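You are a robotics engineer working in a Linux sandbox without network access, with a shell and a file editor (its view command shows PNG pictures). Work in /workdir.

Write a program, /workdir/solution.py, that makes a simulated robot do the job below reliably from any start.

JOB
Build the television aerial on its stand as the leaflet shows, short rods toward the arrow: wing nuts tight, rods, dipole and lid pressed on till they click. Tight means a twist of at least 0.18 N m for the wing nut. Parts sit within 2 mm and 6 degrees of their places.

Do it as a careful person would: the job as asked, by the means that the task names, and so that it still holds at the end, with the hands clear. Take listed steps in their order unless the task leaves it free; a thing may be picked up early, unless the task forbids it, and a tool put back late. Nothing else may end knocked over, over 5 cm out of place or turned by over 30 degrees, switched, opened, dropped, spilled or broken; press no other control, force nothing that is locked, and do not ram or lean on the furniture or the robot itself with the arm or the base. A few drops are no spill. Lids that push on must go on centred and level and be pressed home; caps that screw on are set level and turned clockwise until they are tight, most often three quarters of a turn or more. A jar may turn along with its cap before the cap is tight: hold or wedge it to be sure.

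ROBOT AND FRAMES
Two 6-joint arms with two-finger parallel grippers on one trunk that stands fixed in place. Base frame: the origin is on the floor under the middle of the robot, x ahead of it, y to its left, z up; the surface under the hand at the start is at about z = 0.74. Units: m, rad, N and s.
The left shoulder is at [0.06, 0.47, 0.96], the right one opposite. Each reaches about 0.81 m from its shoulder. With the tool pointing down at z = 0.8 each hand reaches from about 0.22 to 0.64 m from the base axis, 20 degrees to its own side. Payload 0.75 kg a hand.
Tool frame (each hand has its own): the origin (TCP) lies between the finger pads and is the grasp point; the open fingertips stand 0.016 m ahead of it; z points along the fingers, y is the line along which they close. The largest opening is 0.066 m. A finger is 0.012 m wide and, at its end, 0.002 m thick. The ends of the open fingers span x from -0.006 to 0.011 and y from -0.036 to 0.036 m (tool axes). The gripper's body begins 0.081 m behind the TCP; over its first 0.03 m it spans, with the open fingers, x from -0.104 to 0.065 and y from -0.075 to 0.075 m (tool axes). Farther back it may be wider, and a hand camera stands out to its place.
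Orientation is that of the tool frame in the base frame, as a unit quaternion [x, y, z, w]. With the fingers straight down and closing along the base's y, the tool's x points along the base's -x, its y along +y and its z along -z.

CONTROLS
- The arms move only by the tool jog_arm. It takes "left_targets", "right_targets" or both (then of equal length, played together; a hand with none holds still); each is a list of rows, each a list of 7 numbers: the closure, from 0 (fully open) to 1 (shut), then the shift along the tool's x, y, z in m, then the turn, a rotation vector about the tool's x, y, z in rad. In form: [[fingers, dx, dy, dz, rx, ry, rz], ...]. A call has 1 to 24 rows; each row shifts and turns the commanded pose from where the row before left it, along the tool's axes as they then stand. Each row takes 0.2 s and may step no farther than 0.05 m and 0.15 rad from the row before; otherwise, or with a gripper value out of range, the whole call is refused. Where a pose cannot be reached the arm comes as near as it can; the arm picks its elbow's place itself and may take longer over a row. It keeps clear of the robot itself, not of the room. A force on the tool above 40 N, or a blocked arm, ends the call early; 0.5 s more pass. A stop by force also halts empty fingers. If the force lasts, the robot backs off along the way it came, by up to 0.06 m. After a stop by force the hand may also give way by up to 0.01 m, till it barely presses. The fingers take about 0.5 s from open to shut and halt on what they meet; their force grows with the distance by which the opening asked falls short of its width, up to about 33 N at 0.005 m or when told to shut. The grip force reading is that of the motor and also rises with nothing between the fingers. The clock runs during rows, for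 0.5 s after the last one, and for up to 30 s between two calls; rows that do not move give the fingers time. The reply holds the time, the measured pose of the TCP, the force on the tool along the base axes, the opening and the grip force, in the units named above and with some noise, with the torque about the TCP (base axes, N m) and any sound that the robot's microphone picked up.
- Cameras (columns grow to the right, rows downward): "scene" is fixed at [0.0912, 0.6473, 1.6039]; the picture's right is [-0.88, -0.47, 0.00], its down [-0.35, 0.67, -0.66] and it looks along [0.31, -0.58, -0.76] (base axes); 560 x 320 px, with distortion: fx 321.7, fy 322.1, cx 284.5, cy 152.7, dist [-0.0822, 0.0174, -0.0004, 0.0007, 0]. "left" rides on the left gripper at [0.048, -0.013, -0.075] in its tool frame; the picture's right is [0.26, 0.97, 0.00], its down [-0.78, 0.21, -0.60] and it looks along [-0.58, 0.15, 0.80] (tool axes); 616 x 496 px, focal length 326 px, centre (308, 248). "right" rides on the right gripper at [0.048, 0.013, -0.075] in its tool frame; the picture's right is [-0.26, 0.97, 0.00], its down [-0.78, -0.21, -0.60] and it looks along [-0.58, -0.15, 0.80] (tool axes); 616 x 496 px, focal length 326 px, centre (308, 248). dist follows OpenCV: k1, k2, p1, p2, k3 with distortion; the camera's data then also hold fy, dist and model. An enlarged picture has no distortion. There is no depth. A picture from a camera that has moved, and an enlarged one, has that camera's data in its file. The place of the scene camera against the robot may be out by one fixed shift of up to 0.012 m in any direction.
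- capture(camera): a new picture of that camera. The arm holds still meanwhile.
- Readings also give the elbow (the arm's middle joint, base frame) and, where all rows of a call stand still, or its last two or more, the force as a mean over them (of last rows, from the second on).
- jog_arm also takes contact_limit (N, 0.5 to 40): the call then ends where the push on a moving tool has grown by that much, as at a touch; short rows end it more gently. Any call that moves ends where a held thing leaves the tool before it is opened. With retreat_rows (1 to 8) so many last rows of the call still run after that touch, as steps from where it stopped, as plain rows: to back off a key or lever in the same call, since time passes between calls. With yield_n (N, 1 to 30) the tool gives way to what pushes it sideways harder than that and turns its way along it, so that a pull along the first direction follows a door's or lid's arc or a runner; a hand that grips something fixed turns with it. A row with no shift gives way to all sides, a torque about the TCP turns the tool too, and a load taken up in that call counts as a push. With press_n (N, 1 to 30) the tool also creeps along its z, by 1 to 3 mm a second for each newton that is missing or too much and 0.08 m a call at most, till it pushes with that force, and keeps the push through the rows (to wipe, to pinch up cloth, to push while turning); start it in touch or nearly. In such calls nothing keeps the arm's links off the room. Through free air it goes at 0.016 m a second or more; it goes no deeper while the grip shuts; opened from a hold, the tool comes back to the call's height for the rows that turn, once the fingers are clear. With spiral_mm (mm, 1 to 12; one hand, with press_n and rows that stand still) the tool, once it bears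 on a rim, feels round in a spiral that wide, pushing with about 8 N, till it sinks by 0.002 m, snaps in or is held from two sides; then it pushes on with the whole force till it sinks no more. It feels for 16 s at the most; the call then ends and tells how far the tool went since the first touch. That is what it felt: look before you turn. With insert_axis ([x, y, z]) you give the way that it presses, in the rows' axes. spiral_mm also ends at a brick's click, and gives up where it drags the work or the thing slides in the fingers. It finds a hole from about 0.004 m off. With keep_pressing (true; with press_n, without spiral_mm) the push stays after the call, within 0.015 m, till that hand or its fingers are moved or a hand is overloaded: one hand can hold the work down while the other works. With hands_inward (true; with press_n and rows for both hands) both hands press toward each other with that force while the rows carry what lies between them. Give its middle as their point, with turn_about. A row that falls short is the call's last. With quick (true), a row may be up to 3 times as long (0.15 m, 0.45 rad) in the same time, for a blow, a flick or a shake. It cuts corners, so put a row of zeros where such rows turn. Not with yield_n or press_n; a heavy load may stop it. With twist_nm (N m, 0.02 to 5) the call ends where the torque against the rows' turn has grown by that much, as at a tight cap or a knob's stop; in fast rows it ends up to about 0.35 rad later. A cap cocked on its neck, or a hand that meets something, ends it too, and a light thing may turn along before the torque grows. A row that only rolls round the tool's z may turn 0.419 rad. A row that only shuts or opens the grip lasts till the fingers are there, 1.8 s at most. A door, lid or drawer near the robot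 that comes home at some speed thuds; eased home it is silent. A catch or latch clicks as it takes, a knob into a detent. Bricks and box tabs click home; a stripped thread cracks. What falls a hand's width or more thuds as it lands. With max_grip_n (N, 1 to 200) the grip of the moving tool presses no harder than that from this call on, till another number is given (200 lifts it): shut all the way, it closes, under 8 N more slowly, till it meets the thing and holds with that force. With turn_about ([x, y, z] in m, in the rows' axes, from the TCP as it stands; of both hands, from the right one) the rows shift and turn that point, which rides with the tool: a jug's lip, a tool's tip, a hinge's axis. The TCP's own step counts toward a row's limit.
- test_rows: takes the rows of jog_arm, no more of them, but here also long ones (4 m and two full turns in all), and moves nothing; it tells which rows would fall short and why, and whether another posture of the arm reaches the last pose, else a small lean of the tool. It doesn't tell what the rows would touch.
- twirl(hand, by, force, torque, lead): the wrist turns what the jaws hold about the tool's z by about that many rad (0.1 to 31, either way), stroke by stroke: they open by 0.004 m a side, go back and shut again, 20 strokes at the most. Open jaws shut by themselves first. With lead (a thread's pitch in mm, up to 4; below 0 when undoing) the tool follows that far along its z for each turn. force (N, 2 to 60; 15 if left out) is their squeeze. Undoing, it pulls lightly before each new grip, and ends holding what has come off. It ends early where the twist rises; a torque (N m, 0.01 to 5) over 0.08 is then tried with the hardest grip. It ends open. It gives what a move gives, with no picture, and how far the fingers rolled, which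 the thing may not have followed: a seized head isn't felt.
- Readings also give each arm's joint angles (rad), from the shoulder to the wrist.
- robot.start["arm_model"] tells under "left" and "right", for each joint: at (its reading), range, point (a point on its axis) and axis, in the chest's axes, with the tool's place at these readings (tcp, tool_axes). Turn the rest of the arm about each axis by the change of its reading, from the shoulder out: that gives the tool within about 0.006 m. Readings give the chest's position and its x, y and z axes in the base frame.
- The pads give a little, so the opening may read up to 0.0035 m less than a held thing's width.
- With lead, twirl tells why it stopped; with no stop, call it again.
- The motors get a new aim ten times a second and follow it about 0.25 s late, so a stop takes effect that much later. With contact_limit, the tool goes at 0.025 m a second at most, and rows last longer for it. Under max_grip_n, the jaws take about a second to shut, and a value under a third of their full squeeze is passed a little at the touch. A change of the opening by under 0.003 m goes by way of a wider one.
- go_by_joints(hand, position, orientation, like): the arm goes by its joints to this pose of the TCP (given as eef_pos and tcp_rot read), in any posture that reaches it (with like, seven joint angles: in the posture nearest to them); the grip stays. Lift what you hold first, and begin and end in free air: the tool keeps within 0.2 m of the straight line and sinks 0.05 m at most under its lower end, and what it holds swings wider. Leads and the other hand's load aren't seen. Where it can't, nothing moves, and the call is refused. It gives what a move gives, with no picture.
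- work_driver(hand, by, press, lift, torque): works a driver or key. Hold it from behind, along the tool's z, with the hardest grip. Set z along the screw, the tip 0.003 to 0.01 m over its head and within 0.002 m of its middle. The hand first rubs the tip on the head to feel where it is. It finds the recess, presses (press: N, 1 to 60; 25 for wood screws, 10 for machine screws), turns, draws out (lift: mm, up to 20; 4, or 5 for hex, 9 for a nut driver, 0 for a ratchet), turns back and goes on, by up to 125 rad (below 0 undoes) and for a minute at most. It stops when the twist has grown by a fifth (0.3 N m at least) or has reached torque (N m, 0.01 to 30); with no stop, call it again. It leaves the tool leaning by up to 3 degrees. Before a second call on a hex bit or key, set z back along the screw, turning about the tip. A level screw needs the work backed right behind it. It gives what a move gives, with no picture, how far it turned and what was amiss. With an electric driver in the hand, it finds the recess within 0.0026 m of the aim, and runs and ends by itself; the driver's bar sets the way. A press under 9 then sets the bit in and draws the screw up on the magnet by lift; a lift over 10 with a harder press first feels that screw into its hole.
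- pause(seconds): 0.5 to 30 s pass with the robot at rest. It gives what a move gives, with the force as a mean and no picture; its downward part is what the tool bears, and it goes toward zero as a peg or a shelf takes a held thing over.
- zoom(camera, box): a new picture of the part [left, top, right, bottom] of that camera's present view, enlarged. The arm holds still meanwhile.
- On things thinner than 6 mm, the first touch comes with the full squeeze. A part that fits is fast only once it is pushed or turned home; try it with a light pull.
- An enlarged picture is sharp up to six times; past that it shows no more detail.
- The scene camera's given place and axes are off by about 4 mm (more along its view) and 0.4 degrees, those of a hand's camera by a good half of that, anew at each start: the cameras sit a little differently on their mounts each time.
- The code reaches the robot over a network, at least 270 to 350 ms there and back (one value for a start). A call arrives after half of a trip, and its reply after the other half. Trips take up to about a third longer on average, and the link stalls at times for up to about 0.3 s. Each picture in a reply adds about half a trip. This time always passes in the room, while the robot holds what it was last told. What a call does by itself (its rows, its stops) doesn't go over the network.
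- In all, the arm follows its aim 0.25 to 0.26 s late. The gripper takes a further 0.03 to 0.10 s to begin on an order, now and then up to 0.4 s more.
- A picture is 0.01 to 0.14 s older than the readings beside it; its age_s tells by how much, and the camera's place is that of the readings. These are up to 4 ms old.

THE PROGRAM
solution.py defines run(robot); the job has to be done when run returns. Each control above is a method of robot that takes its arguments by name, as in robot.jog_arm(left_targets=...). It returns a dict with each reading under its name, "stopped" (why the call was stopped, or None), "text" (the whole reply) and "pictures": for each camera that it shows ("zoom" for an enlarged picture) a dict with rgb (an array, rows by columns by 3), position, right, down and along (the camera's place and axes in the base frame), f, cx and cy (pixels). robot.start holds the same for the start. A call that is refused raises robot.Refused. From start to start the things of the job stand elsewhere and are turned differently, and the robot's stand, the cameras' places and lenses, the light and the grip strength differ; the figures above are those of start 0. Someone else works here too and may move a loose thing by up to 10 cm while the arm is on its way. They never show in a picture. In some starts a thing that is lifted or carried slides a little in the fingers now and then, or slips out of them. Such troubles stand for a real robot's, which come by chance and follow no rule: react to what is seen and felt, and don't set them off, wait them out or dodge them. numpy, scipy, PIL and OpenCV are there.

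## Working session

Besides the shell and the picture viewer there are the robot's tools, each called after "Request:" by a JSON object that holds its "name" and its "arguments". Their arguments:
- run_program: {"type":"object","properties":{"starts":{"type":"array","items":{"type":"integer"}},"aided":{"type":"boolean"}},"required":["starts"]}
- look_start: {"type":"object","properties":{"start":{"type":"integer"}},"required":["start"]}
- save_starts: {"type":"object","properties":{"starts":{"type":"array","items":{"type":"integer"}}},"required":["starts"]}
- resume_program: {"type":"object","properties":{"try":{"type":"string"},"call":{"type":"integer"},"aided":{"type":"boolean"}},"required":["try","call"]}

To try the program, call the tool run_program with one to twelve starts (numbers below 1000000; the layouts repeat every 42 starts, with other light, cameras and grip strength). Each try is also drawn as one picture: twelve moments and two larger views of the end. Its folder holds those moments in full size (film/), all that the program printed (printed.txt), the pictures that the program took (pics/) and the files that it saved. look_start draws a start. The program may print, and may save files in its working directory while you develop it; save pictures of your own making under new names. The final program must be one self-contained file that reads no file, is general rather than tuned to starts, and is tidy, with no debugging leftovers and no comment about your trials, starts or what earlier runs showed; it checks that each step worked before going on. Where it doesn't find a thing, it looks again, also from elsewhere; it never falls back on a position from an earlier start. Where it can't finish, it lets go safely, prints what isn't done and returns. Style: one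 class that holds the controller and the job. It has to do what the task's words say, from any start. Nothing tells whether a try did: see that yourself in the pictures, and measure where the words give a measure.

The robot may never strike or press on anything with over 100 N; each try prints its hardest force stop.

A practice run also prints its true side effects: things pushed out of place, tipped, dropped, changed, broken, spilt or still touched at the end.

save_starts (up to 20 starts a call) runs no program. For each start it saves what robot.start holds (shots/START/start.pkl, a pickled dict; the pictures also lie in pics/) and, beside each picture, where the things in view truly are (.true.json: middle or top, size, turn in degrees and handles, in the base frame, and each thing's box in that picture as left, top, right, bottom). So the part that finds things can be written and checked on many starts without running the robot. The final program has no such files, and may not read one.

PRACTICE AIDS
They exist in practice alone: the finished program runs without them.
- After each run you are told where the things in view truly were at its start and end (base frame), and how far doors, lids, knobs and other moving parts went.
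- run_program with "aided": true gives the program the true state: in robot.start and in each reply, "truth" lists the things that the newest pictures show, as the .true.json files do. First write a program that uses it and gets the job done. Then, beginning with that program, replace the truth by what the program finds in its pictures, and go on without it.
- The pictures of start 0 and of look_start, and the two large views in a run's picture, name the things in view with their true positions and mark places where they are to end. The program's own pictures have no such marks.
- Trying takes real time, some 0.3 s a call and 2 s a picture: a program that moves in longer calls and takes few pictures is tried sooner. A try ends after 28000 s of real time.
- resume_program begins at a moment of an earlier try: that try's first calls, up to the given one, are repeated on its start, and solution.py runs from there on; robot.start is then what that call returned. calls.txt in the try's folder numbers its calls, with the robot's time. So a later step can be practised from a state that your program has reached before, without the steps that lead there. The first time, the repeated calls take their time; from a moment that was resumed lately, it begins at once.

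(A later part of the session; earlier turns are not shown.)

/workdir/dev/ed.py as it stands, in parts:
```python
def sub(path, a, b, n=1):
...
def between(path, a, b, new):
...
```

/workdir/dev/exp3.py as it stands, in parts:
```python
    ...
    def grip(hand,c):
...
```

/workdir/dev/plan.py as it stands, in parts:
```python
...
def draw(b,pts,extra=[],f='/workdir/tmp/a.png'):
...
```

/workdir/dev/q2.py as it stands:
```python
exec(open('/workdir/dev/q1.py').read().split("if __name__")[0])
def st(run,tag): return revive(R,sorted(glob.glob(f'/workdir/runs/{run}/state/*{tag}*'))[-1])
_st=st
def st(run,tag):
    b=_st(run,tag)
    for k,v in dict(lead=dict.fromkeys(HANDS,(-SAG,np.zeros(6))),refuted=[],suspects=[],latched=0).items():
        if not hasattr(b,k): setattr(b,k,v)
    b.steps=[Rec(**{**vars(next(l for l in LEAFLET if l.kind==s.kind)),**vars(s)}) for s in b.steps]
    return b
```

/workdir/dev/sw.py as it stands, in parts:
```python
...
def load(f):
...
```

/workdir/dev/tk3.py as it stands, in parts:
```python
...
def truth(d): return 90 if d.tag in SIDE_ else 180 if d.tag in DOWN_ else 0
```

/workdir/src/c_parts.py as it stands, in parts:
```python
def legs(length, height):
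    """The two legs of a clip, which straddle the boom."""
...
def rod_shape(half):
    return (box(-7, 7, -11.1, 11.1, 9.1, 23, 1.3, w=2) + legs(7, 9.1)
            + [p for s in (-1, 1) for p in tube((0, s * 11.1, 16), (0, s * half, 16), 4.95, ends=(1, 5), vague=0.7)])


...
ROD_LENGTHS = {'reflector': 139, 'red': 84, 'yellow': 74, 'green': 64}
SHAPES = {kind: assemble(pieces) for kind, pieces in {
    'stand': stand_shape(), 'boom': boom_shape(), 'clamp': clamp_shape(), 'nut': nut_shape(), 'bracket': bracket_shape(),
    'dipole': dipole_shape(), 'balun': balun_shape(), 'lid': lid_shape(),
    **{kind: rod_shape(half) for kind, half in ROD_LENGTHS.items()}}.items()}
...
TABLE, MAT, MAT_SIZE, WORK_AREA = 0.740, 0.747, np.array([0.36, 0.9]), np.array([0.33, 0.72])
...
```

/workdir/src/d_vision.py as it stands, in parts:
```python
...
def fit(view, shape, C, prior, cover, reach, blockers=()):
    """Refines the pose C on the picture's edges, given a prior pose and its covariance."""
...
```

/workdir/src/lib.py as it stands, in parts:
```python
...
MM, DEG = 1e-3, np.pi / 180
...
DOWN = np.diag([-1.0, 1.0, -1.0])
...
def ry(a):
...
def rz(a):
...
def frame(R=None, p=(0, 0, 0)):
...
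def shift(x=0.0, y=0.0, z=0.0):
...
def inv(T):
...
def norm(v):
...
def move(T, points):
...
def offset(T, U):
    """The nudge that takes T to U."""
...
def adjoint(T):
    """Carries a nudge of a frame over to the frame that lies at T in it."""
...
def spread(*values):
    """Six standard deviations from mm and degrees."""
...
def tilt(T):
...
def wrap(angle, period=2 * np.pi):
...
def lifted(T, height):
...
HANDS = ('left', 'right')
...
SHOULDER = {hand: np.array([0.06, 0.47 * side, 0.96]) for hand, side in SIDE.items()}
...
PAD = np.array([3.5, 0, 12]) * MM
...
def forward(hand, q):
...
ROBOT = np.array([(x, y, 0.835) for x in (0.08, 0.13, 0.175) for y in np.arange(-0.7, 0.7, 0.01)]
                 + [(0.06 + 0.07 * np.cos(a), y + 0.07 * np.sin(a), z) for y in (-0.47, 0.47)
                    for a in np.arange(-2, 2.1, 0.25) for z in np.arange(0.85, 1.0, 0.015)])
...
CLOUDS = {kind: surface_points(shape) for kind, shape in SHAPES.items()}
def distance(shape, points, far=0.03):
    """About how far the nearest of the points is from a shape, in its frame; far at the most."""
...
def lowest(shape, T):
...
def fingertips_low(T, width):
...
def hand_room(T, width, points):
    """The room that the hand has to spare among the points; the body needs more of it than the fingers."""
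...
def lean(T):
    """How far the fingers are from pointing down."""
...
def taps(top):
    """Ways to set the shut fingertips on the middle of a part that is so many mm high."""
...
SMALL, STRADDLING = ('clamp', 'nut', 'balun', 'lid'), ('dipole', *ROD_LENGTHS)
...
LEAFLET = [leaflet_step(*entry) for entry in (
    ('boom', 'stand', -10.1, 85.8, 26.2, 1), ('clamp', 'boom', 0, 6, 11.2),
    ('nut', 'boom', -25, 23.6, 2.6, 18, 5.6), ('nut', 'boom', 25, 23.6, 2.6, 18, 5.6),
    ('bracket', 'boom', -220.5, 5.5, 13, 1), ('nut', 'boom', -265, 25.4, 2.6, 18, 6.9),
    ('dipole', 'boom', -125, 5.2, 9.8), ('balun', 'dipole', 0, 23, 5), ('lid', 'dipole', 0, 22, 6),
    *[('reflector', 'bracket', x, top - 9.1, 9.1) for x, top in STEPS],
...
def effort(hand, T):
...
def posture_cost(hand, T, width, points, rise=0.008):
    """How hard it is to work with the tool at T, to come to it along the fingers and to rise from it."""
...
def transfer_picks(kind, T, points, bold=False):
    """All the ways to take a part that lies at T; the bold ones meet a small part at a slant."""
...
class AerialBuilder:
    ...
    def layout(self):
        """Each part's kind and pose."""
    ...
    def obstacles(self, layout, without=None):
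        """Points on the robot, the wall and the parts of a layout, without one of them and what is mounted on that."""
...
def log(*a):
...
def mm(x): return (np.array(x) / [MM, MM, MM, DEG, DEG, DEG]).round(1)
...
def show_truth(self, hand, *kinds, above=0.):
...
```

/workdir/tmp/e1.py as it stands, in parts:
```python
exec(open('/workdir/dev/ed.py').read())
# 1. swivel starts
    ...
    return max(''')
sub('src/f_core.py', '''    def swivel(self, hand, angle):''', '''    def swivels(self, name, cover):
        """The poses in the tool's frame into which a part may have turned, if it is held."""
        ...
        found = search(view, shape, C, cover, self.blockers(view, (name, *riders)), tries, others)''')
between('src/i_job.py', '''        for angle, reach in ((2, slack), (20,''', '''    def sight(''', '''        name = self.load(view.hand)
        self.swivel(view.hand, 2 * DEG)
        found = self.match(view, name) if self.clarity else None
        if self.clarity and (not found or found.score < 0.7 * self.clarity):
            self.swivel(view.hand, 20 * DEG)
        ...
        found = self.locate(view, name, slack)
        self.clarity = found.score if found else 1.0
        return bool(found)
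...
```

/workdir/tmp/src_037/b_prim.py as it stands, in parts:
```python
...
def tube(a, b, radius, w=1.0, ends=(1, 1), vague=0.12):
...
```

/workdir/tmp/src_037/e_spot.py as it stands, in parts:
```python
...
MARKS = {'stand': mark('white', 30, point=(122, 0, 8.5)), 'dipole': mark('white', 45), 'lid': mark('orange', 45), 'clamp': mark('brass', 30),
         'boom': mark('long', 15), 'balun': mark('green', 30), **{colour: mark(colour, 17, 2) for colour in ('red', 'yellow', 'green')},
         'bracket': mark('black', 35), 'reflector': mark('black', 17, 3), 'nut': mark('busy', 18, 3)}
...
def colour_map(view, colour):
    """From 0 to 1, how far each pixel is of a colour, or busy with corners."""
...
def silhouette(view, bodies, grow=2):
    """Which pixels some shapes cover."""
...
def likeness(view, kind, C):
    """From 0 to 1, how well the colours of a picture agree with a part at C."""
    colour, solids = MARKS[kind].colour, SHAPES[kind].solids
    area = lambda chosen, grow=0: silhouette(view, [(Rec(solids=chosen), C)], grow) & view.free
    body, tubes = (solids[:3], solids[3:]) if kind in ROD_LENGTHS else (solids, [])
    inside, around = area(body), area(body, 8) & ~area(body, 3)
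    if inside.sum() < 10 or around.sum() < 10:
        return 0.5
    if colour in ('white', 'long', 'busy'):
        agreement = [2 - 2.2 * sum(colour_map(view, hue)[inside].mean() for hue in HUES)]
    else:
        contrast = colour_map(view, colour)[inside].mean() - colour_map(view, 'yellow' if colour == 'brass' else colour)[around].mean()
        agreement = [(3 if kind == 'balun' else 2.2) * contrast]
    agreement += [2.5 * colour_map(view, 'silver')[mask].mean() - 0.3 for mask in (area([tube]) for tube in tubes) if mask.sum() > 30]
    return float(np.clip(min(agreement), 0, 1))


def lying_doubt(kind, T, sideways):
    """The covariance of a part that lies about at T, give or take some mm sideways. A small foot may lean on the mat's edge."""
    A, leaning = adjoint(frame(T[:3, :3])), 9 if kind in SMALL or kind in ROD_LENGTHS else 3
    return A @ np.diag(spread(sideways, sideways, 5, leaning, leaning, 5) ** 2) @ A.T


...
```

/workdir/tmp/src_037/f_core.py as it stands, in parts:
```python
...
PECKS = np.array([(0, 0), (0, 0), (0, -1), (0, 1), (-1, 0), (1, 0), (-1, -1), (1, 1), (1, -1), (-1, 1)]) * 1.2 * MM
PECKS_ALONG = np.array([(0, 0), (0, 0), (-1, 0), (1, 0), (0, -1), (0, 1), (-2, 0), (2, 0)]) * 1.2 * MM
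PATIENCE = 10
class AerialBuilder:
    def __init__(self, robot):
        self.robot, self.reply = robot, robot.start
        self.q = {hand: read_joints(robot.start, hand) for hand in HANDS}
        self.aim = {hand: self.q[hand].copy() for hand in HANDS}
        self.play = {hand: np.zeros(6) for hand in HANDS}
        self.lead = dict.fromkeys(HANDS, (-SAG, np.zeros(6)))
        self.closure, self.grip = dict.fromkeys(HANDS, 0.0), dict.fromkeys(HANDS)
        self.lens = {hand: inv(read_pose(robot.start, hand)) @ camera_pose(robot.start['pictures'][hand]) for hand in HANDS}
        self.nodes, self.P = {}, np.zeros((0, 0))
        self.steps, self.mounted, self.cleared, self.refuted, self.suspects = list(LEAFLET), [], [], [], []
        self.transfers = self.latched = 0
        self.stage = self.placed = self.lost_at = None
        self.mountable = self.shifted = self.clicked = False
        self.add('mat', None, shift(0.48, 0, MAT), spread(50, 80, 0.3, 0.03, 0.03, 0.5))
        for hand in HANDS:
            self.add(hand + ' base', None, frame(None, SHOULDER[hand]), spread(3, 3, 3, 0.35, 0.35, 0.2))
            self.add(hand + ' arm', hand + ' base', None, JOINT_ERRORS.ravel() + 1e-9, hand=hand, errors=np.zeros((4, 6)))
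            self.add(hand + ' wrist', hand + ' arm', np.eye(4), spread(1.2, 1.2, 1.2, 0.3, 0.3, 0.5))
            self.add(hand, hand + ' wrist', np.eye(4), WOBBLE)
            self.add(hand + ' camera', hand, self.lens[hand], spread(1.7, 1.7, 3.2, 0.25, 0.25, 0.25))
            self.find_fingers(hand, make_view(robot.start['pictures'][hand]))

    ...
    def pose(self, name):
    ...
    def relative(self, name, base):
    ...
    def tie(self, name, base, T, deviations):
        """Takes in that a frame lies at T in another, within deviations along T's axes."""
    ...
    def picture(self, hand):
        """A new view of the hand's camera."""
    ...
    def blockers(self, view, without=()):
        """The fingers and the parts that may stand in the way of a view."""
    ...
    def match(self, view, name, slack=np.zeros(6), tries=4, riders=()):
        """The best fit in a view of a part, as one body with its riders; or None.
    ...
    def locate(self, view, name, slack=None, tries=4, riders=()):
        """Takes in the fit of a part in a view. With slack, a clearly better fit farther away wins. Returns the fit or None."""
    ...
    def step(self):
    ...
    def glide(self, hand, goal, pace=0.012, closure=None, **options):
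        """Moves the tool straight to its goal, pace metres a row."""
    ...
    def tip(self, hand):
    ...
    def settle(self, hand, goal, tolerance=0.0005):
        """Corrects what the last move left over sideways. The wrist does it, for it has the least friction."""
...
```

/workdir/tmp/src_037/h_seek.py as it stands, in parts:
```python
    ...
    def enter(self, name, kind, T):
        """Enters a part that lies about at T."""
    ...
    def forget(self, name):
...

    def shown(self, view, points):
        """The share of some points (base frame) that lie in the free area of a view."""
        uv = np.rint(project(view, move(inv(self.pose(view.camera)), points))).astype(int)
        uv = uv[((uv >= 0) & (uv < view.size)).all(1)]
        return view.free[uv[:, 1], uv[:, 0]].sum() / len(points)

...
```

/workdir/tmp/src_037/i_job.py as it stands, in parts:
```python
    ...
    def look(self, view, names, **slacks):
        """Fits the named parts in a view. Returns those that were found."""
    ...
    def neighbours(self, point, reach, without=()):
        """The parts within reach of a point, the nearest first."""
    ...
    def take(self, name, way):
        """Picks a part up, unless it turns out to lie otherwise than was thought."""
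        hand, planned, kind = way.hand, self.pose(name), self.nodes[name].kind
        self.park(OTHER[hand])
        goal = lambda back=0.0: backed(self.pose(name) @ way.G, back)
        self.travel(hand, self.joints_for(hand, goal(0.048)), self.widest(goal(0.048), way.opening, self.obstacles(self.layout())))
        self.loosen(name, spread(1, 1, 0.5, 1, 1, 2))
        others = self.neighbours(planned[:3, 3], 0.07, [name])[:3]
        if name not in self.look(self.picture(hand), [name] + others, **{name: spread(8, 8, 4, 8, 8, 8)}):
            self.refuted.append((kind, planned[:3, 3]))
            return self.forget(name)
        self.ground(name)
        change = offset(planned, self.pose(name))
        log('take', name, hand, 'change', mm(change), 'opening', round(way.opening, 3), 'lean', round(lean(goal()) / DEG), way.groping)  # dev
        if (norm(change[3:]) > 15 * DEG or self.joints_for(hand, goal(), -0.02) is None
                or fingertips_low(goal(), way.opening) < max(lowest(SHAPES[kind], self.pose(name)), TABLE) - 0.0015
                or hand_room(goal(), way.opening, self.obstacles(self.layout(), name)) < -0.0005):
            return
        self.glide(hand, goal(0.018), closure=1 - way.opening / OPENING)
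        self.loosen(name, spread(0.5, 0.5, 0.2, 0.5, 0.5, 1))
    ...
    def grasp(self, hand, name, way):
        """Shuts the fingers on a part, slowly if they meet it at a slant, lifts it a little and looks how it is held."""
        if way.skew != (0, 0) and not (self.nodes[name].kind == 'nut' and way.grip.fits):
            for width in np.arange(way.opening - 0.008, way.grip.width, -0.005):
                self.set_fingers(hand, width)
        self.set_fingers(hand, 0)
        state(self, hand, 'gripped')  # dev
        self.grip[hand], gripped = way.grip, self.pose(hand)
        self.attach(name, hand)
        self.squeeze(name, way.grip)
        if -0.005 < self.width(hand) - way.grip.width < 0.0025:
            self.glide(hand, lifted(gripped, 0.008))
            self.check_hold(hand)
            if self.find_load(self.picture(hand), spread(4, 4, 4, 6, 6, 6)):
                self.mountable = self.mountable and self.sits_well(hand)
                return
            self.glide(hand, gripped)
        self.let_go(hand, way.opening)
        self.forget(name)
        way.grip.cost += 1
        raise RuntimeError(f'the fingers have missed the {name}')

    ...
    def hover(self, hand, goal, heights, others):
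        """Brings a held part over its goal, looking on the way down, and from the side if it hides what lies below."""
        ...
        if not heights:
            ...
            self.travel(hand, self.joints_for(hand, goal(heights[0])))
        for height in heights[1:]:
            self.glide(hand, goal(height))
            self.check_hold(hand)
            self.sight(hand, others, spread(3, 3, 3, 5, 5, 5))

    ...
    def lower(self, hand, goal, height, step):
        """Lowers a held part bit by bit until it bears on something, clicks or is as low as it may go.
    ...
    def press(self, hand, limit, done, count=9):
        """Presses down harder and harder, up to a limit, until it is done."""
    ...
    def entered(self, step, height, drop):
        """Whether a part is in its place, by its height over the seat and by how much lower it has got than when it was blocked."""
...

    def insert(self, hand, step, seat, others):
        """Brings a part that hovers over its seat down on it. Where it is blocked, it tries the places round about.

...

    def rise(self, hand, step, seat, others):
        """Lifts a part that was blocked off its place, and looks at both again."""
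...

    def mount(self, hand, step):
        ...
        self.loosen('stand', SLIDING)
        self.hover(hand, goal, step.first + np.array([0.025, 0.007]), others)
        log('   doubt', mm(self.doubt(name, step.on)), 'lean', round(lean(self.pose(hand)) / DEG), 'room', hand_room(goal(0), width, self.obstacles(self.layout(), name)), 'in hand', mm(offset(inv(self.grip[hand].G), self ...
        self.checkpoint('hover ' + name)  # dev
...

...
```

```bash
cd /workdir && python3 - <<'EOF'
s=open('tmp/e1.py').read()
s=s.replace('''        found = self.match(view, name) if self.clarity else None
        if self.clarity and (not found or found.score < 0.7 * self.clarity):''','''        found = self.match(view, name, slack, 8)
        if not found or found.score < 0.7 * self.clarity:''').replace("found.score if found else 1.0","found.score if found else 0")
open('tmp/e1.py','w').write(s)
EOF
python3 tmp/e1.py && cat > tmp/e2.py <<'EOF'
exec(open('/workdir/dev/ed.py').read())
sub('src/f_core.py', "self.transfers = self.latched = 0", "self.transfers = self.latched = self.clarity = 0")
sub('src/i_job.py', "self.grip[hand], gripped = way.grip, self.pose(hand)", "self.grip[hand], self.clarity, gripped = way.grip, 0, self.pose(hand)")
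# 2. hover
sub('src/i_job.py', '''        for height in heights[1:]:
            self.glide(hand, goal(height))
''', '''        for above, height in zip(heights, heights[1:]):
            if norm((goal(above) - self.pose(hand))[:2, 3]) > 0.002:
                self.glide(hand, goal(above))
            self.glide(hand, goal(height))
''')
sub('src/i_job.py', '''        self.hover(hand, goal, step.first + np.array([0.025, 0.007]), others)
''', '''        tight = distance(SHAPES[step.kind], move(inv(lifted(self.pose(step.on) @ seat, step.first + 0.025)), points)) < 0.01
        self.hover(hand, goal, [step.first + more for more in [0.055] * tight + [0.025, 0.007]], others)
''')
# 3. rod roll
sub('src/c_parts.py', "+ legs(7, 9.1)\n", "+ legs(7, 9.1) + tube((0, 0, 9.1), (0, 0, 4.5), 1.9, 0.6, ends=(0, 0), vague=0.3)\n")
sub('src/e_spot.py', "(solids[:3], solids[3:])", "(solids[:-2], solids[-2:])")
sub('src/e_spot.py', '''def lying_doubt(''', '''def rod_rolls(view, camera, kind, T, blockers):
    """The four ways in which the clip of a rod at T can be turned about its tube, each with how well a close view bears it out."""
    axle, shape, free, options = shift(z=0.016), SHAPES[kind], ~silhouette(view, blockers), []
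    cover = adjoint(inv(axle)) @ np.diag(spread(1.5, 1.5, 1.5, 2, 3, 1) ** 2) @ adjoint(inv(axle)).T
    for roll in np.arange(4) * np.pi / 2 - wrap(math.atan2(-T[2, 0], T[2, 2]), np.pi / 2):
        C = inv(camera) @ T @ axle @ frame(ry(roll)) @ inv(axle)
        found = fit(view, shape, C, C, cover, 7, blockers)
        if found:
            clip, pixel = silhouette(view, [(Rec(solids=shape.solids[:-2]), found.C)], 0) & free, norm((found.C @ axle)[:3, 3]) / view.f / MM
            colour = (colour_map(view, MARKS[kind].colour)[clip] - 0.5).sum() * pixel ** 2
            options.append(Rec(T=camera @ found.C, value=found.length * pixel * (found.score - 0.15) + colour))
    return options


def lying_doubt(''')
sub('src/h_seek.py', '''    def shown(self''', '''    def check_roll(self, view, name):
        """Looks from close by whether a rod stands on its legs, as was thought, or lies otherwise."""
        kind, T = self.nodes[name].kind, self.pose(name)
        options = rod_rolls(view, self.pose(view.camera), kind, T, self.blockers(view, [name]))
        for option in options:
            beyond = (np.abs(move(inv(self.pose('mat')), option.T[:3, 3])[:2]) - MAT_SIZE / 2).max()
            grounds = [MAT] * bool(beyond < 0.02) + [TABLE] * bool(beyond > -0.02)
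            gap = min(abs(lowest(SHAPES[kind], option.T) - height) for height in grounds)
            option.value += 8 * (option.T[2, :3] @ T[2, :3] > 0.7) - 3 * min(gap / 0.002, 4) ** 2
        best = max(options, key=lambda option: option.value, default=None)
        log('   rolls', [(round(tilt(o.T) / DEG), round(o.value)) for o in options])  # dev
        if best and best.T[2, :3] @ T[2, :3] < 0.7:
            self.enter(name, kind, best.T)
            self.locate(view, name, tries=0)

    def shown(self''')
sub('src/i_job.py', '''        others = self.neighbours(planned[:3, 3], 0.07, [name])[:3]
        if name not in self.look(self.picture(hand), [name] + others, **{name: spread(8, 8, 4, 8, 8, 8)}):
            self.refuted.append((kind, planned[:3, 3]))
            return self.forget(name)
''', '''        view, others = self.picture(hand), self.neighbours(planned[:3, 3], 0.07, [name])[:3]
        if name not in self.look(view, [name] + others, **{name: spread(8, 8, 4, 8, 8, 8)}):
            self.refuted.append((kind, planned[:3, 3]))
            return self.forget(name)
        if kind in ROD_LENGTHS:
            self.check_roll(view, name)
''')
# 4. pecks
sub('src/f_core.py', "PECKS_ALONG = np.array([(0, 0), (0, 0), (-1, 0), (1, 0), (0, -1), (0, 1), (-2, 0), (2, 0)]) * 1.2 * MM",
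    "SWEEP = np.array([0, 0, -1, 1, -2, 2, -3, 3, -1, 1]) * 1.2 * MM")
between('src/i_job.py', '''    def insert(self''', '''    def rise(''', '''    def next_peck(self, step, pecks):
        """Where beside its seat to try a part next. Legs first feel across the boom; once they are astride, the pin feels along it."""
        if step.kind in STRADDLING:
            astride = [k for k, peck in enumerate(pecks) if peck.height < step.first - 0.003]
            across, since = (pecks[astride[-1]].aside[1], len(pecks) - 1 - astride[-1]) if astride else (0, len(pecks))
            return np.array([SWEEP[len(astride)], across + SWEEP[since]])
        pecks = pecks[bool(step.thread):]
        deepest = min(pecks, key=lambda peck: peck.level, default=None)
        found = step.first < 0.007 and any(peck.level - deepest.level > 0.0023 for peck in pecks)
        return PECKS[len(pecks)] + (deepest.at if found else 0)

    def insert(self, hand, step, seat, others):
        """Brings a part that hovers over its seat down on it. Where it is blocked, it tries the places round about.

        A nut drops so little that it is first set beside the hole, to feel how high the stud is."""
        name, tip, pecks, self.clicked = self.load(hand), self.tip(hand), [], False
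        place = lambda: offset(self.pose(step.on) @ seat, self.pose(name))
        height = lambda: place()[2]
        for _ in PECKS:
            feeling = step.thread and not pecks
            aside = 0.005 * (inv(self.pose(step.on) @ seat) @ self.pose(hand))[:2, 1] if feeling else self.next_peck(step, pecks)
            goal = lambda z: self.pose(step.on) @ seat @ shift(*aside, z) @ inv(self.nodes[name].T)
            self.settle(hand, goal(step.first + 0.005), 0.001 if feeling else 0.0005)
            self.lower(hand, goal, height, step)
            if step.kind in STRADDLING and height() < step.first - 0.003:
                self.press(hand, step.force, lambda: self.clicked or height() < step.floor)
            pecks.append(Rec(aside=aside, level=move(forward(hand, self.q[hand]), tip)[2], at=place()[:2], height=height()))
            drop = max(peck.level for peck in pecks) - pecks[-1].level
            log('PECK', name, aside * 1e3, mm(place()), self.clicked, round(drop * 1e3, 1)); show_truth(self, hand, step.kind, above=0.8)  # dev
            if self.entered(step, height(), drop):
                return
            if step.kind not in ('balun', 'lid', *STRADDLING) and drop < 0.0005 and abs(height() - step.first) < 0.005:
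                D = self.relative(name, step.on)[0]
                self.tie(name, step.on, lifted(D, step.first - height()), spread(1e3, 1e3, 0.5 if step.thread else 1.5, 1e3, 1e3, 1e3))
            self.rise(hand, step, seat, others)
        raise RuntimeError(f'the {name} does not go on')

''')
EOF
python3 tmp/e2.py && ./src/mk.sh t12.py && python3 dev/lint.py; cat dev/tk2.py | head -20; grep -n "def tube" -A12 src/b_prim.py
```

```text
unused globals ['from_truth', 'json', 'sys']
double []
unknown attrs {'checkpoint', 'dump_views', 'trace_fit'} clash set() unused {'__init__', 'build'}
exec(open('/workdir/dev/sw.py').read())
D=pickle.load(open('/workdir/tmp/takes.pkl','rb'))
def crop(d,items=(),h=55,sc=1.4):
    u=project(d.v,move(inv(d.cam)@d.T,np.array([0,0,0.014]))); pad=200
    im=show(d.v,items,(0,0,616,496),sc); im=cv2.copyMakeBorder(im,pad,pad,pad,pad,cv2.BORDER_CONSTANT)
    x,y=(u*sc).astype(int).clip(0,[int(616*sc),int(496*sc)])+pad; H=int(h*sc); im=im[y-H:y+H,x-H:x+H].copy(); cv2.putText(im,d.tag,(2,12),0,0.45,(0,255,0)); return im
def sheet(ims,n):
    ims=list(ims)+[np.zeros_like(ims[0])]*(-len(ims)%n); cv2.imwrite('/workdir/tmp/a.png',np.vstack([np.hstack(ims[k:k+n]) for k in range(0,len(ims),n)]))
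60:def tube(a, b, radius, w=1.0, ends=(1, 1), vague=0.12):
61-    a, b = np.array(a, float), np.array(b, float)
62-    d, zero = unit(b - a), np.zeros(3)
63-    S = spokes(d, 8)[:8]
64-    planes = [np.append(s, (s @ a + radius) * 1e-3) for s in S] + [np.append(d, d @ b * 1e-3), np.append(-d, -d @ a * 1e-3)]
65-    out = [Rec(edges=[edge(p, q, zero, zero, radius, w, vague) for p, q in ((a, b), (b, a))], planes=np.array(planes),
66-               corners=np.vstack([a + radius * S, b + radius * S]) * 1e-3, slack=0.1e-3 * radius + 1e-4)]
67-    for p, n, weight in ((a, -d, ends[0]), (b, d, ends[1])):
68-        if weight:
69-            out += ring(p, radius, n, w * weight, True)
70-    return out
71-
72-
```

```bash
cd /workdir && cat > dev/tk7.py <<'EOF'
exec(open('/workdir/dev/tk3.py').read())
M=[]
for d in D:
    os_=rod_rolls(d.v,d.cam,d.kind,d.T,d.v.fingers); val=[]
    for o in os_:
        gap=min(abs(lowest(SHAPES[d.kind],o.T)-h) for h in (MAT,TABLE))
        gm=abs(lowest(SHAPES[d.kind],o.T)-MAT)
        val.append((o.value-3*min(gap/0.002,4)**2,round(tilt(o.T)/DEG/90)*90,round((lowest(SHAPES[d.kind],o.T)-MAT)*1e3,1)))
    good=max(v for v in val if v[1]==truth(d)); M.append((round(float(good[0]-max(v[0] for v in val if v[1]!=truth(d)))),d.tag,truth(d),good[2]))
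M.sort(); print('up',[m[:2]+m[3:] for m in M if m[2]==0][:6],'\nside',[m[:2]+m[3:] for m in M if m[2]==90][:6],'\ndown',[m[:2]+m[3:] for m in M if m[2]==180])
print(np.percentile([m[3] for m in M],[0,5,25,50,75,95,100]))
EOF
python3 dev/tk7.py; (time python dev/s1.py 0 1 7 9 > tmp/s1a.txt 2>&1; tail -30 tmp/s1a.txt | cut -c1-200) 2>&1 | tail -36
```

```text
up [(15, '5/970', -4.9), (16, '5/940', -11.1), (22, '15/1305', -8.2), (22, '7/1274', -4.8), (39, '2/1248', -9.6), (40, '5/1014', -5.9)] 
side [(26, '12/1091', -8.7), (36, '12/1029', -3.4), (41, '12/1437', -2.3), (46, '12/1053', -6.5), (48, '9/1395', -0.0), (49, '12/980', 1.9)] 
down [(36, '9/1822', -7.2), (54, '9/1571', 1.2), (54, '9/1675', 1.6), (144, '9/1430', -6.8)]
[-11.1  -7.7  -2.1   0.3   1.4   2.4   3.9]

real	4m57.511s
user	4m54.408s
sys	0m4.528s
0 75s found 17 doubt [2.  2.4] err 7.7 max 9.8 ['nut [0.391, 0.447] t90: d270 y32 t1', 'reflector [0.497, 0.393] t0: d44 y1 t0'] ['reflector 3', 'nut 3'] [-35.  -0.]
1 76s found 17 doubt [2.1 2.3] err 2.0 max 9.5 ['reflector [0.44, 0.486] t90: d114 y3 t1', 'red [0.547, -0.448] t0: d2 y1 t18'] ['green 2', 'reflector 3'] [-35.   0.]
7 70s found 18 doubt [2.2 2.2] err 11.7 max 16.6 ['nut [0.542, 0.537] t90: d107 y75 t0'] ['nut 3'] [-33. -14.]
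9 71s found 18 doubt [2.2 1.9] err 4.8 max 11.1 ['yellow [0.34, -0.358] t0: d14 y1 t23', 'green [0.627, -0.269] t180: d353 y80 t1'] ['green 2'] [-34.   1.]
maxrss MB 285
```

```bash
cd /workdir && cat dev/s1.py | head -30; ls tmp/*.txt | head -20; ls tmp/src_037 | head -30
```

```text
import sys
exec(open('/workdir/src/lib.py').read())
LOG=[]
def log(*a): LOG.append(' '.join(map(str,a)))
AerialBuilder.trace_fit=lambda *a: None
def load(n):
    d=pickle.load(open(f'/workdir/runs/026_start{n}/survey.pkl','rb')); b=AerialBuilder(Rec(start=d['start'])); T=[]
    for t in [t for s in d['shots'] for t in s['truth']]:
        if t['name'] in KINDS and not any(t['name']==y['name'] and norm(np.subtract(t['centre'],y['centre']))<0.01 for y in T): T.append(t)
    return b,d['shots'],T
def show(b,s):
    b.note_joints(s['hand'],s['q']); b.reply={**b.reply,s['hand']+'_gripper_width':s['width']}
    return b.view_of(s['hand'],dict(rgb=s['rgb'],f=s['f'],cx=s['c'][0]+.5,cy=s['c'][1]+.5))
def centre(kind,T):
    c=SHAPES[kind].corners; return move(T,(c.min(0)+c.max(0))/2)
if __name__=='__main__':
    for n in map(int,sys.argv[1:]):
        b,shots,T=load(n); t0=time.process_time(); LOG.clear()
        views=[b.keep(show(b,s),i) for i,s in enumerate(shots)]; b.find_mat(views); left=b.recognise(views,10); log('LEFT',[(s.place[:2]*1e3).astype(int).tolist() for s in [s for s in left if any(map(b.missing,s.kinds))][:12]]); L=b.layout(); bad=[]; errs=[]
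        for t in T:
            k=KINDS[t['name']]
            d,P=min([(norm(centre(k,P)-t['centre']),P) for kk,P in L.values() if kk==k] or [(9,np.eye(4))],key=lambda x:x[0])
            yaw=abs(wrap(heading(P)-t['yaw']*DEG,np.pi if k not in('boom','stand','bracket') else 2*np.pi))/DEG
            if d>0.02 or (yaw>8 and t['tilt']<30) or abs(tilt(P)/DEG-t['tilt'])>10: bad.append(f"{k} {t['centre'][:2]} t{t['tilt']}: d{d*1e3:.0f} y{yaw:.0f} t{tilt(P)/DEG:.0f}")
            else: errs.append(d*1e3)
        print(n,f'{time.process_time()-t0:.0f}s found',len(L),f'doubt {mm(b.doubt("lid"))[:2]} err {np.mean(errs):.1f} max {np.max(errs):.1f}',bad,[m for k in MARKS for m in b.missing(k)],((b.pose('mat')[:2,3]-b.pose('stand')[:2,3])*1e3).round(),flush=True)
        open(f'/workdir/tmp/s1_{n}.log','w').write('\n'.join(LOG))
        ims=[]
        for v in views: ims.append(overlay(v,[(SHAPES[k],inv(b.pose(v.camera))@P,v.fingers,(0,0,255)) for k,P in L.values()]))
        cv2.imwrite(f'/workdir/tmp/s1_{n}.jpg',np.vstack([np.hstack(ims[i:i+4]) for i in (0,4,8)]))
tmp/c2_036_start0.txt
tmp/c2_036_start1.txt
tmp/c2_036_start10.txt
tmp/c2_036_start12.txt
tmp/c2_036_start14.txt
tmp/c2_036_start15.txt
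tmp/c2_036_start17.txt
tmp/c2_036_start19.txt
tmp/c2_036_start2.txt
tmp/c2_036_start5.txt
tmp/c2_036_start7.txt
tmp/c2_036_start9.txt
tmp/p1a.txt
tmp/p1b.txt
tmp/s1a.txt
a_base.py
b_prim.py
c_parts.py
d_vision.py
e_plan.py
e_spot.py
f_core.py
g_plan.py
h_move.py
h_seek.py
i_job.py
lib.py
sheet.py
t1.py
t10.py
t11.py
t12.py
t13.py
t14.py
t15.py
t2.py
t3.py
t4.py
t5.py
t6.py
t7.py
t8.py
t9.py
tcommon.py
z_dev.py
```

```bash
cd /workdir && grep -hE "WAY|SETBACK|GAVE|CLEARING|accepted (clamp|nut)" runs/037_start0/log.txt | cut -c1-150 | head -30; echo; grep -hE "SETBACK|GAVE|CLEARING" runs/037_start1/log.txt | cut -c1-150 | head -20
```

```text
[29] accepted clamp 0.77 [595.5 -21.4 758.1] yaw -115.0 up [2.3 5.3] 1 low 754
[29] accepted clamp 0.9 [598.7 -17.8 748.4] yaw -114.6 up [-5.2  3.2] 1 low 747
[29] accepted nut 1 0.55 [584.1 250.1 746.7] yaw 32.6 up [-1.2  0.9] 4 low 747
[29] accepted nut 2 0.43 [648.4 107.6 746.5] yaw 114.1 up [-8.7 -1.8] 2 low 745
[43] accepted nut 3 0.56 [399.  436.9 743.2] yaw 165.1 up [ 0.4 57.1] 3 low 736
[47] WAY boom right 2.9 direct (0, 0)
[47] CLEARING green 2 right (0, 0)
[67] WAY boom right 2.8 direct (0, 0)
[67] CLEARING nut 2 left (14, 0)
[88] WAY boom right 2.8 direct (0, 0)
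[125] SETBACK RuntimeError('there is no way to take the clamp') 
[129] accepted clamp 0.93 [603.2 -20.8 749.4] yaw -114.8 up [-9.2  4.4] 1 low 747
[129] SETBACK RuntimeError('there is no way to take the clamp') 
[133] accepted clamp 0.98 [600.8 -20.5 748.8] yaw -114.7 up [-2.4  1. ] 1 low 748
[133] SETBACK RuntimeError('there is no way to take the clamp') 
[137] accepted clamp 1.05 [601.3 -20.1 745.9] yaw -114.6 up [-6.3  1.5] 1 low 744
[137] SETBACK RuntimeError('there is no way to take the clamp') 
[141] accepted clamp 0.94 [600.7 -20.7 748.4] yaw -114.7 up [-2.5  0.8] 1 low 748
[141] SETBACK RuntimeError('there is no way to take the clamp') 
[145] accepted clamp 1.06 [600.9 -20.2 745.6] yaw -114.6 up [-6.2  1.4] 1 low 743
[145] SETBACK RuntimeError('there is no way to take the clamp') 
[145] GAVE UP clamp
[152] accepted clamp 0.8 [598.3 -19.4 749.3] yaw 65.3 up [ 8.8 -3.5] 1 low 747
[152] WAY nut 2 left 2.1 direct (0, 0)
[293] SETBACK RuntimeError('the nut 2 does not get tight') 
[404] SETBACK RuntimeError('the nut 2 does not get tight') 
[490] SETBACK RuntimeError('the nut 2 does not get tight') 
[506] SETBACK RuntimeError('the boom is not where it was') 
[531] WAY nut 1 left 8.4 staged (42, 0)
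[554] WAY nut 1 right 1.2 direct (0, 0)

[133] CLEARING lid right (0, 0)
[150] CLEARING clamp left (0, 0)
[170] CLEARING balun right (24, 0)
[175] CLEARING balun right (10, 0)
[190] CLEARING balun right (0, 0)
[208] CLEARING nut 2 left (-14, 0)
[617] SETBACK RuntimeError('the boom is not where it was') 
[795] SETBACK RuntimeError('there is no way to take the nut 3') 
[806] SETBACK RuntimeError('there is no way to take the nut 3') 
[821] SETBACK RuntimeError('there is no way to take the nut 3') 
[835] SETBACK RuntimeError('there is no way to take the nut 3') 
[844] SETBACK RuntimeError('there is no way to take the nut 3') 
[856] SETBACK RuntimeError('there is no way to take the nut 3') 
[856] GAVE UP nut
[963] SETBACK RuntimeError('the balun has not stayed on its seat') 
[1081] SETBACK RuntimeError('the lid sits badly in the fingers') 
[1189] SETBACK RuntimeError('the dipole has not stayed on its seat') 
```

```bash
cd /workdir && sed 's#/workdir/src/lib.py#/workdir/tmp/src_037/lib.py#; s#tmp/s1_{n}#tmp/s1o_{n}#g' dev/s1.py > tmp/s1_old.py && (python tmp/s1_old.py 0 1 7 9 > tmp/s1b.txt 2>&1 &) ; cat dev/plan.py | head -40; ls runs/037_start0/state | head -40 | tr '\n' ' '
```

```text
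exec(open('/workdir/dev/q2.py').read())
def draw(b,pts,extra=[],f='/workdir/tmp/a.png'):
    im=np.full((600,1400,3),255,np.uint8)
    P=lambda p:(int(700-p[1]*1000),int(770-p[0]*1000))
    c=move(b.pose('mat'),np.array([(x,y,0) for x,y in ((-.18,-.45),(.18,-.45),(.18,.45),(-.18,.45))]))
    cv2.polylines(im,[np.array([P(p) for p in c])],True,(255,0,0))
    for p in pts: cv2.circle(im,P(p),1,(0,0,0) if p[2]<0.8 else (0,160,0))
    for p in extra: cv2.circle(im,P(p),2,(0,0,255))
    cv2.imwrite(f,im)
0047_survey.pkl 0107_hover boom.pkl 0123_set boom.pkl 0125_done boom.pkl 0169_hover nut 2.pkl 0189_set nut 2.pkl 0531_done nut 2.pkl 0571_hover nut 1.pkl 0595_set nut 1.pkl 1073_hover bracket.pkl 1090_set bracket.pkl 1092_done bracket.pkl 1204_hover nut 1.pkl 1258_set nut 1.pkl 1304_done nut 1.pkl 
```

```bash
cd /workdir && cat > tmp/x1.py <<'EOF'
exec(open('/workdir/dev/plan.py').read())
b=st('037_start0','survey')
L=b.layout()
print({n:np.round(T[:3,3],3).tolist() for n,(k,T) in L.items() if n in('stand','clamp','boom')})
draw(b,b.obstacles(L,'clamp'),move(L['clamp'][1],CLOUDS['clamp']))
kind,T=L['clamp']
now=b.obstacles(L,'clamp')
for bold in (False,True):
    P=list(transfer_picks(kind,T,now,bold)); print(bold,len(P),sorted((round(p.cost,1),p.hand,p.skew) for p in P)[:5])
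P=list(transfer_picks(kind,T,np.vstack([ROBOT]),True)); print('no obstacles',len(P),sorted((round(p.cost,1),p.hand,p.skew,round(lean(T@p.G)/DEG)) for p in P)[:5])
for hand in HANDS:
    best=[]
    for G in taps(12):
        U=frame(None,T[:3,3])@G
        c=posture_cost(hand,U,0,now)
        if c<np.inf: best.append((round(c,1),round(lean(U)/DEG)))
    print(hand,sorted(best)[:6])
EOF
python3 tmp/x1.py
```

```text
{'stand': [0.512, -0.032, 0.748], 'clamp': [0.602, -0.02, 0.747], 'boom': [0.337, -0.018, 0.748]}
False 0 []
True 0 []
no obstacles 13 [(np.float64(3.3), 'right', (-12, 0), 40), (np.float64(3.3), 'right', (-12, 0), 40), (np.float64(3.4), 'right', (-12, 0), 40), (np.float64(3.5), 'right', (-12, 0), 32), (np.float64(3.6), 'right', (-12, 0), 40)]
left []
right []
```

View /workdir/tmp/a.png

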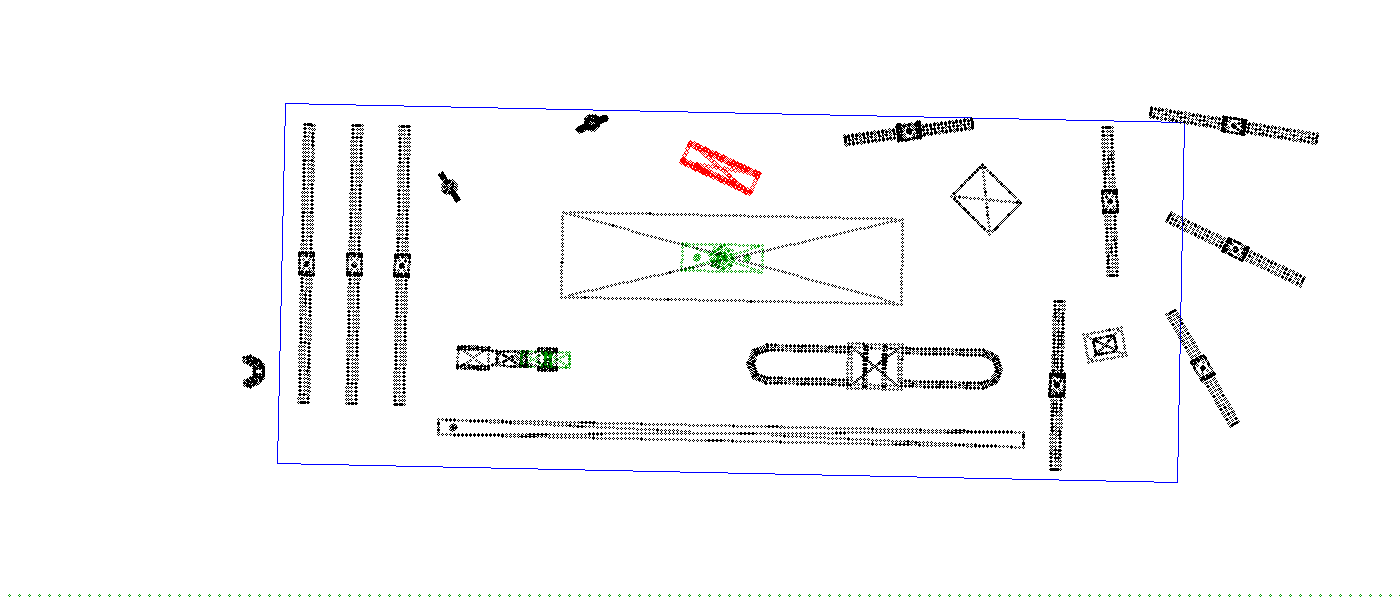

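```bash
cd /workdir && cat > tmp/x2.py <<'EOF'
exec(open('/workdir/dev/plan.py').read())
b=st('037_start0','survey')
L=b.layout(); S=L['stand'][1]
base=np.vstack([ROBOT,move(S,CLOUDS['stand'])])
boom=np.vstack([base,move(S@LEAFLET[0].seats[0],CLOUDS['boom'])])
import time
def best(p,pts,width,maxtip):
    out=[]
    for hand in HANDS:
        d=p[:2]-SHOULDER[hand][:2]; a0=math.atan2(d[1],d[0])
        for sl in (16,24,32,40,48):
            for be in np.arange(-60,61,15):
                R0=rz(a0+be*DEG)@ry(-sl*DEG)@DOWN
                if effort(hand,frame(R0,p-R0@PAD))==np.inf and effort(hand,frame(R0@rz(np.pi/2),p-R0@PAD))==np.inf: continue
                for ro in range(-180,180,15):
                    R=R0@rz(ro*DEG); tip=abs(math.asin(R[2,1]))/DEG
                    if tip>maxtip: continue
                    T=frame(R,p-R@PAD); T=lifted(T,MAT+0.0015-fingertips_low(T,width))
                    if hand_room(T,width,pts)<0: continue
                    c=posture_cost(hand,T,width,pts)
                    if c<np.inf: out.append((round(tip),round(c,1),sl,hand[0]))
    return (min(out),len(out)) if out else None
for nm,pts in (('no boom',base),('boom',boom)):
  print(nm)
  for x in (0.575,0.6,0.63,0.66):
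    print(x,[ (lambda r: '-' if r is None else f'{r[0][0]}/{r[0][1]}/{r[1]}')(best(np.array([x,y,0.752]),pts,0.03,50)) for y in (-0.11,-0.08,-0.05,-0.02,0.01,0.04,0.07)],flush=True)
EOF
time python3 tmp/x2.py
```

```text
no boom
0.575 ['0/2.3/324', '6/4.3/137', '10/4.2/33', '-', '22/4.1/7', '10/2.8/49', '6/2.5/121']
0.6 ['0/0.9/276', '0/1.5/156', '10/4.1/26', '-', '19/3.4/13', '0/2.7/103', '0/1.2/230']
0.63 ['0/1.3/190', '0/1.9/131', '19/3.1/19', '-', '-', '11/4.8/24', '0/2.0/128']
0.66 ['0/2.1/106', '0/3.2/18', '-', '-', '-', '-', '0/3.6/23']
boom
0.575 ['16/3.8/2', '-', '-', '-', '-', '-', '-']
0.6 ['27/3.7/2', '34/4.4/1', '-', '-', '-', '-', '-']
0.63 ['8/2.8/16', '19/4.8/9', '-', '-', '-', '-', '-']
0.66 ['0/3.3/32', '11/3.7/8', '-', '-', '-', '-', '11/5.0/5']
real	0m27.317s
user	0m25.058s
sys	0m0.088s
```

```bash
cd /workdir && cat > tmp/x3.py <<'EOF'
import json,glob,numpy as np
for n in range(20):
    T=[]
    for f in glob.glob(f'shots/{n}/pics/*.true.json'):
        d=json.load(open(f)); d=d if isinstance(d,list) else d.get('things',d)
        for t in d:
            if 'centre' in t and not any(t['name']==y['name'] and np.linalg.norm(np.subtract(t['centre'],y['centre']))<0.01 for y in T): T.append(t)
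    s=[t for t in T if 'stand' in t['name']]
    if not s: print(n,'no stand',len(T)); continue
    s=s[0]; c=s['centre']
    print(n,len(T),np.round(c[:2],3),round(s['yaw']),[(t['name'][:9],round(t['centre'][0],3),round(t['centre'][1]-c[1],3),round(t['yaw']),t.get('tilt')) for t in T if t['centre'][0]>c[0]+0.03 and abs(t['centre'][1]-c[1])<0.13])
EOF
python3 tmp/x3.py; cat tmp/s1b.txt; grep -n "LOWEST" src/a_base.py | head -3
```

```text
0 16 [ 0.506 -0.027] -91 [('boom clam', 0.596, 0.013, 66, 0)]
1 16 [0.51  0.015] -90 [('balun boa', 0.623, -0.079, -87, 0), ('wing nut', 0.592, 0.028, -69, 0), ('wing nut', 0.633, 0.104, 167, 0)]
2 16 [0.46  0.115] -90 [('balun boa', 0.585, -0.011, -14, 0), ('wing nut', 0.542, 0.056, -105, 0)]
3 16 [0.46  0.015] -90 [('wing nut', 0.534, -0.062, -32, 0)]
4 16 [0.51  0.065] -90 [('boom clam', 0.597, 0.043, -81, 0), ('dipole li', 0.615, -0.112, -155, 0)]
5 16 [0.46  0.015] -90 [('boom clam', 0.542, 0.08, -77, 0), ('balun boa', 0.576, -0.078, 146, 0)]
6 16 [0.505 0.075] -91 [('boom clam', 0.627, 0.029, -110, 0), ('wing nut', 0.63, 0.127, 0, 0)]
7 16 [0.508 0.077] -91 []
8 16 [0.51  0.065] -90 [('boom clam', 0.629, 0.084, -119, 0), ('balun boa', 0.592, -0.04, -115, 0)]
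9 16 [0.46  0.015] -90 [('wing nut', 0.588, 0.088, 143, 0)]
10 16 [0.51  0.015] -90 [('boom clam', 0.584, 0.068, -89, 0)]
11 16 [0.46  0.115] -90 [('balun boa', 0.558, -0.038, -159, 0), ('wing nut', 0.543, 0.115, 159, 0), ('wing nut', 0.54, 0.008, 173, 0)]
12 16 [0.443 0.035] 92 [('wing nut', 0.553, 0.066, 72, 0), ('wing nut', 0.587, 0.108, -5, 0)]
13 16 [0.452 0.124] -90 [('boom clam', 0.549, -0.111, -28, 0), ('balun boa', 0.56, -0.041, -46, 0), ('wing nut', 0.539, 0.043, -92, 0)]
14 16 [ 0.51  -0.035] -90 [('balun boa', 0.596, -0.013, 79, 0)]
15 16 [ 0.482 -0.015] -99 []
16 16 [ 0.51  -0.085] -90 [('boom clam', 0.61, 0.128, 157, 0)]
17 16 [0.46  0.115] -90 [('reflector', 0.583, 0.125, 2, 0)]
18 16 [0.51  0.015] -90 []
19 16 [0.51  0.065] -90 [('wing nut', 0.604, 0.101, -76, 0)]
0 67s found 18 doubt [1.9 2.5] err 5.4 max 7.2 ['nut [0.391, 0.447] t90: d273 y31 t0'] ['nut 3'] [-35.   1.]
1 66s found 18 doubt [2.1 2.4] err 5.5 max 8.1 ['reflector [0.44, 0.486] t90: d118 y2 t0'] ['reflector 3'] [-35.  -0.]
138:LOWEST = np.array([-3.0, -1.75, 0.40, -3.0, 0.25, -2.98])
177:    return (q >= LOWEST + margin).all() and (q <= HIGHEST - margin).all()
```

```bash
cd /workdir && diff <(grep -A3 "def rod_shape" tmp/src_037/c_parts.py) <(grep -A3 "def rod_shape" src/c_parts.py); sed -n 132,217p src/a_base.py; cat tmp/s1b.txt | tail -2
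```

```text
2,3c2,3
<     return (box(-7, 7, -11.1, 11.1, 9.1, 23, 1.3, w=2) + legs(7, 9.1)
<             + [p for s in (-1, 1) for p in tube((0, s * 11.1, 16), (0, s * half, 16), 4.7, ends=(1, 2), vague=1.2)])
---
>     return (box(-7, 7, -11.1, 11.1, 9.1, 23, 1.3, w=2) + legs(7, 9.1) + tube((0, 0, 9.1), (0, 0, 4.5), 1.9, 0.6, ends=(0, 0), vague=0.3)
>             + [p for s in (-1, 1) for p in tube((0, s * 11.1, 16), (0, s * half, 16), 4.95, ends=(1, 5), vague=0.7)])

# ---------------------------------------------------------------- the arms
HANDS = ('left', 'right')
OTHER = {'left': 'right', 'right': 'left'}
SIDE = {'left': 1.0, 'right': -1.0}
SHOULDER = {hand: np.array([0.06, 0.47 * side, 0.96]) for hand, side in SIDE.items()}
LOWEST = np.array([-3.0, -1.75, 0.40, -3.0, 0.25, -2.98])
HIGHEST = np.array([3.0, 1.22, 3.0, 3.0, 2.14, 2.98])
LINKS = ((0, 0, 0), (0, 0, 0), (0.0595, 0, 0.3), (0, 0, 0.2), (0, 0, 0.1), (0, 0, 0.1998))
MASSES = (0.0, 0.8, 0.35, 0.4, 0.1, 0.6)
MASS_PLACES = np.array([(0, 0, 0), (0.02, 0, 0.2), (0, 0, 0.1), (0, 0, 0.05), (0, 0, 0.05), (0, 0, -0.075)])
OPENING = 0.066
PAD = np.array([3.5, 0, 12]) * MM


def links(hand, q):
    """The frame of each link in the base frame, the tool's last, and the joints' axes."""
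    T, frames, axes = frame(None, SHOULDER[hand]), [], []
    for i, link in enumerate(LINKS):
        rolls = i in (0, 3, 5)
        T = T @ frame(rz(-SIDE[hand] * q[i]) if rolls else ry(q[i]), link)
        frames.append(T)
        axes.append(-SIDE[hand] * T[:3, 2] if rolls else T[:3, 1])
    return np.array(frames), np.array(axes)


def forward(hand, q):
    return links(hand, q)[0][-1]


def jacobian(hand, q):
    """The tool's nudge for a turn of each joint."""
    frames, axes = links(hand, q)
    R = frames[-1, :3, :3]
    return np.hstack([np.cross(axes, frames[-1, :3, 3] - frames[:, :3, 3]) @ R, axes @ R]).T


def gravity_load(hand, q):
    frames, axes = links(hand, q)
    places = np.einsum('kij,kj->ki', frames[:, :3, :3], MASS_PLACES) + frames[:, :3, 3]
    moments = [(np.array(MASSES[i:]) @ (places[i:] - frames[i, :3, 3])) for i in range(6)]
    return (np.cross(moments, -9.8 * UP) * axes).sum(1)


def within_range(q, margin):
    return (q >= LOWEST + margin).all() and (q <= HIGHEST - margin).all()


def inverse(hand, T, margin=0.0):
    """Joint angles with the elbow up for a tool pose, or None."""
    x, y, z = T[:3, 3] - 0.1998 * T[:3, 2] - SHOULDER[hand]
    upper, bend = math.hypot(0.0595, 0.3), math.atan2(0.0595, 0.3)
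    cosine = (x * x + y * y + z * z - upper ** 2 - 0.09) / (0.6 * upper)
    if abs(cosine) > 1:
        return None
    waist, elbow = math.atan2(y, x), math.acos(cosine)
    shoulder = math.atan2(math.hypot(x, y), z) - math.atan2(0.3 * math.sin(elbow), upper + 0.3 * cosine) - bend
    M, s = (rz(waist) @ ry(shoulder + elbow + bend)).T @ T[:3, :3], -SIDE[hand]
    q = np.array([s * waist, shoulder, elbow + bend, s * math.atan2(M[1, 2], M[0, 2]), tilt(M), s * math.atan2(M[2, 1], -M[2, 0])])
    return q if within_range(q, margin) else None


def read_pose(reply, hand):
    return frame(Rotation.from_quat(reply[hand + '_tcp_rot']).as_matrix(), reply[hand + '_eef_pos'])


def joints_at(hand, q, T):
    """The joint angles near q that give the tool pose T."""
    for _ in range(2):
        q = q + np.linalg.lstsq(jacobian(hand, q), offset(forward(hand, q), T), rcond=1e-3)[0]
    return q


def read_joints(reply, hand):
    """Joint angles from the coarse joint readings, made finer by the tool's pose."""
    q = np.delete(np.array(reply[hand + '_joint angles'], float), 2)
    weight = 1 / np.array([1e-4, 1e-4, 1e-4, 8e-4, 8e-4, 8e-4])
    J = jacobian(hand, q) * weight[:, None]
    return q + np.linalg.solve(J.T @ J + np.eye(6) / 8e-4 ** 2, J.T @ (weight * offset(forward(hand, q), read_pose(reply, hand))))


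def camera_pose(picture):
    u, _, v = np.linalg.svd(np.array([picture['right'], picture['down'], picture['along']], float).T)
    return frame(u @ v, picture['position'])


1 66s found 18 doubt [2.1 2.4] err 5.5 max 8.1 ['reflector [0.44, 0.486] t90: d118 y2 t0'] ['reflector 3'] [-35.  -0.]
7 68s found 17 doubt [2.5 2.2] err 8.4 max 12.6 ['nut [0.542, 0.537] t90: d110 y76 t0', 'reflector [0.599, 0.207] t0: d219 y83 t1'] ['reflector 3', 'nut 3'] [-33. -14.]
```

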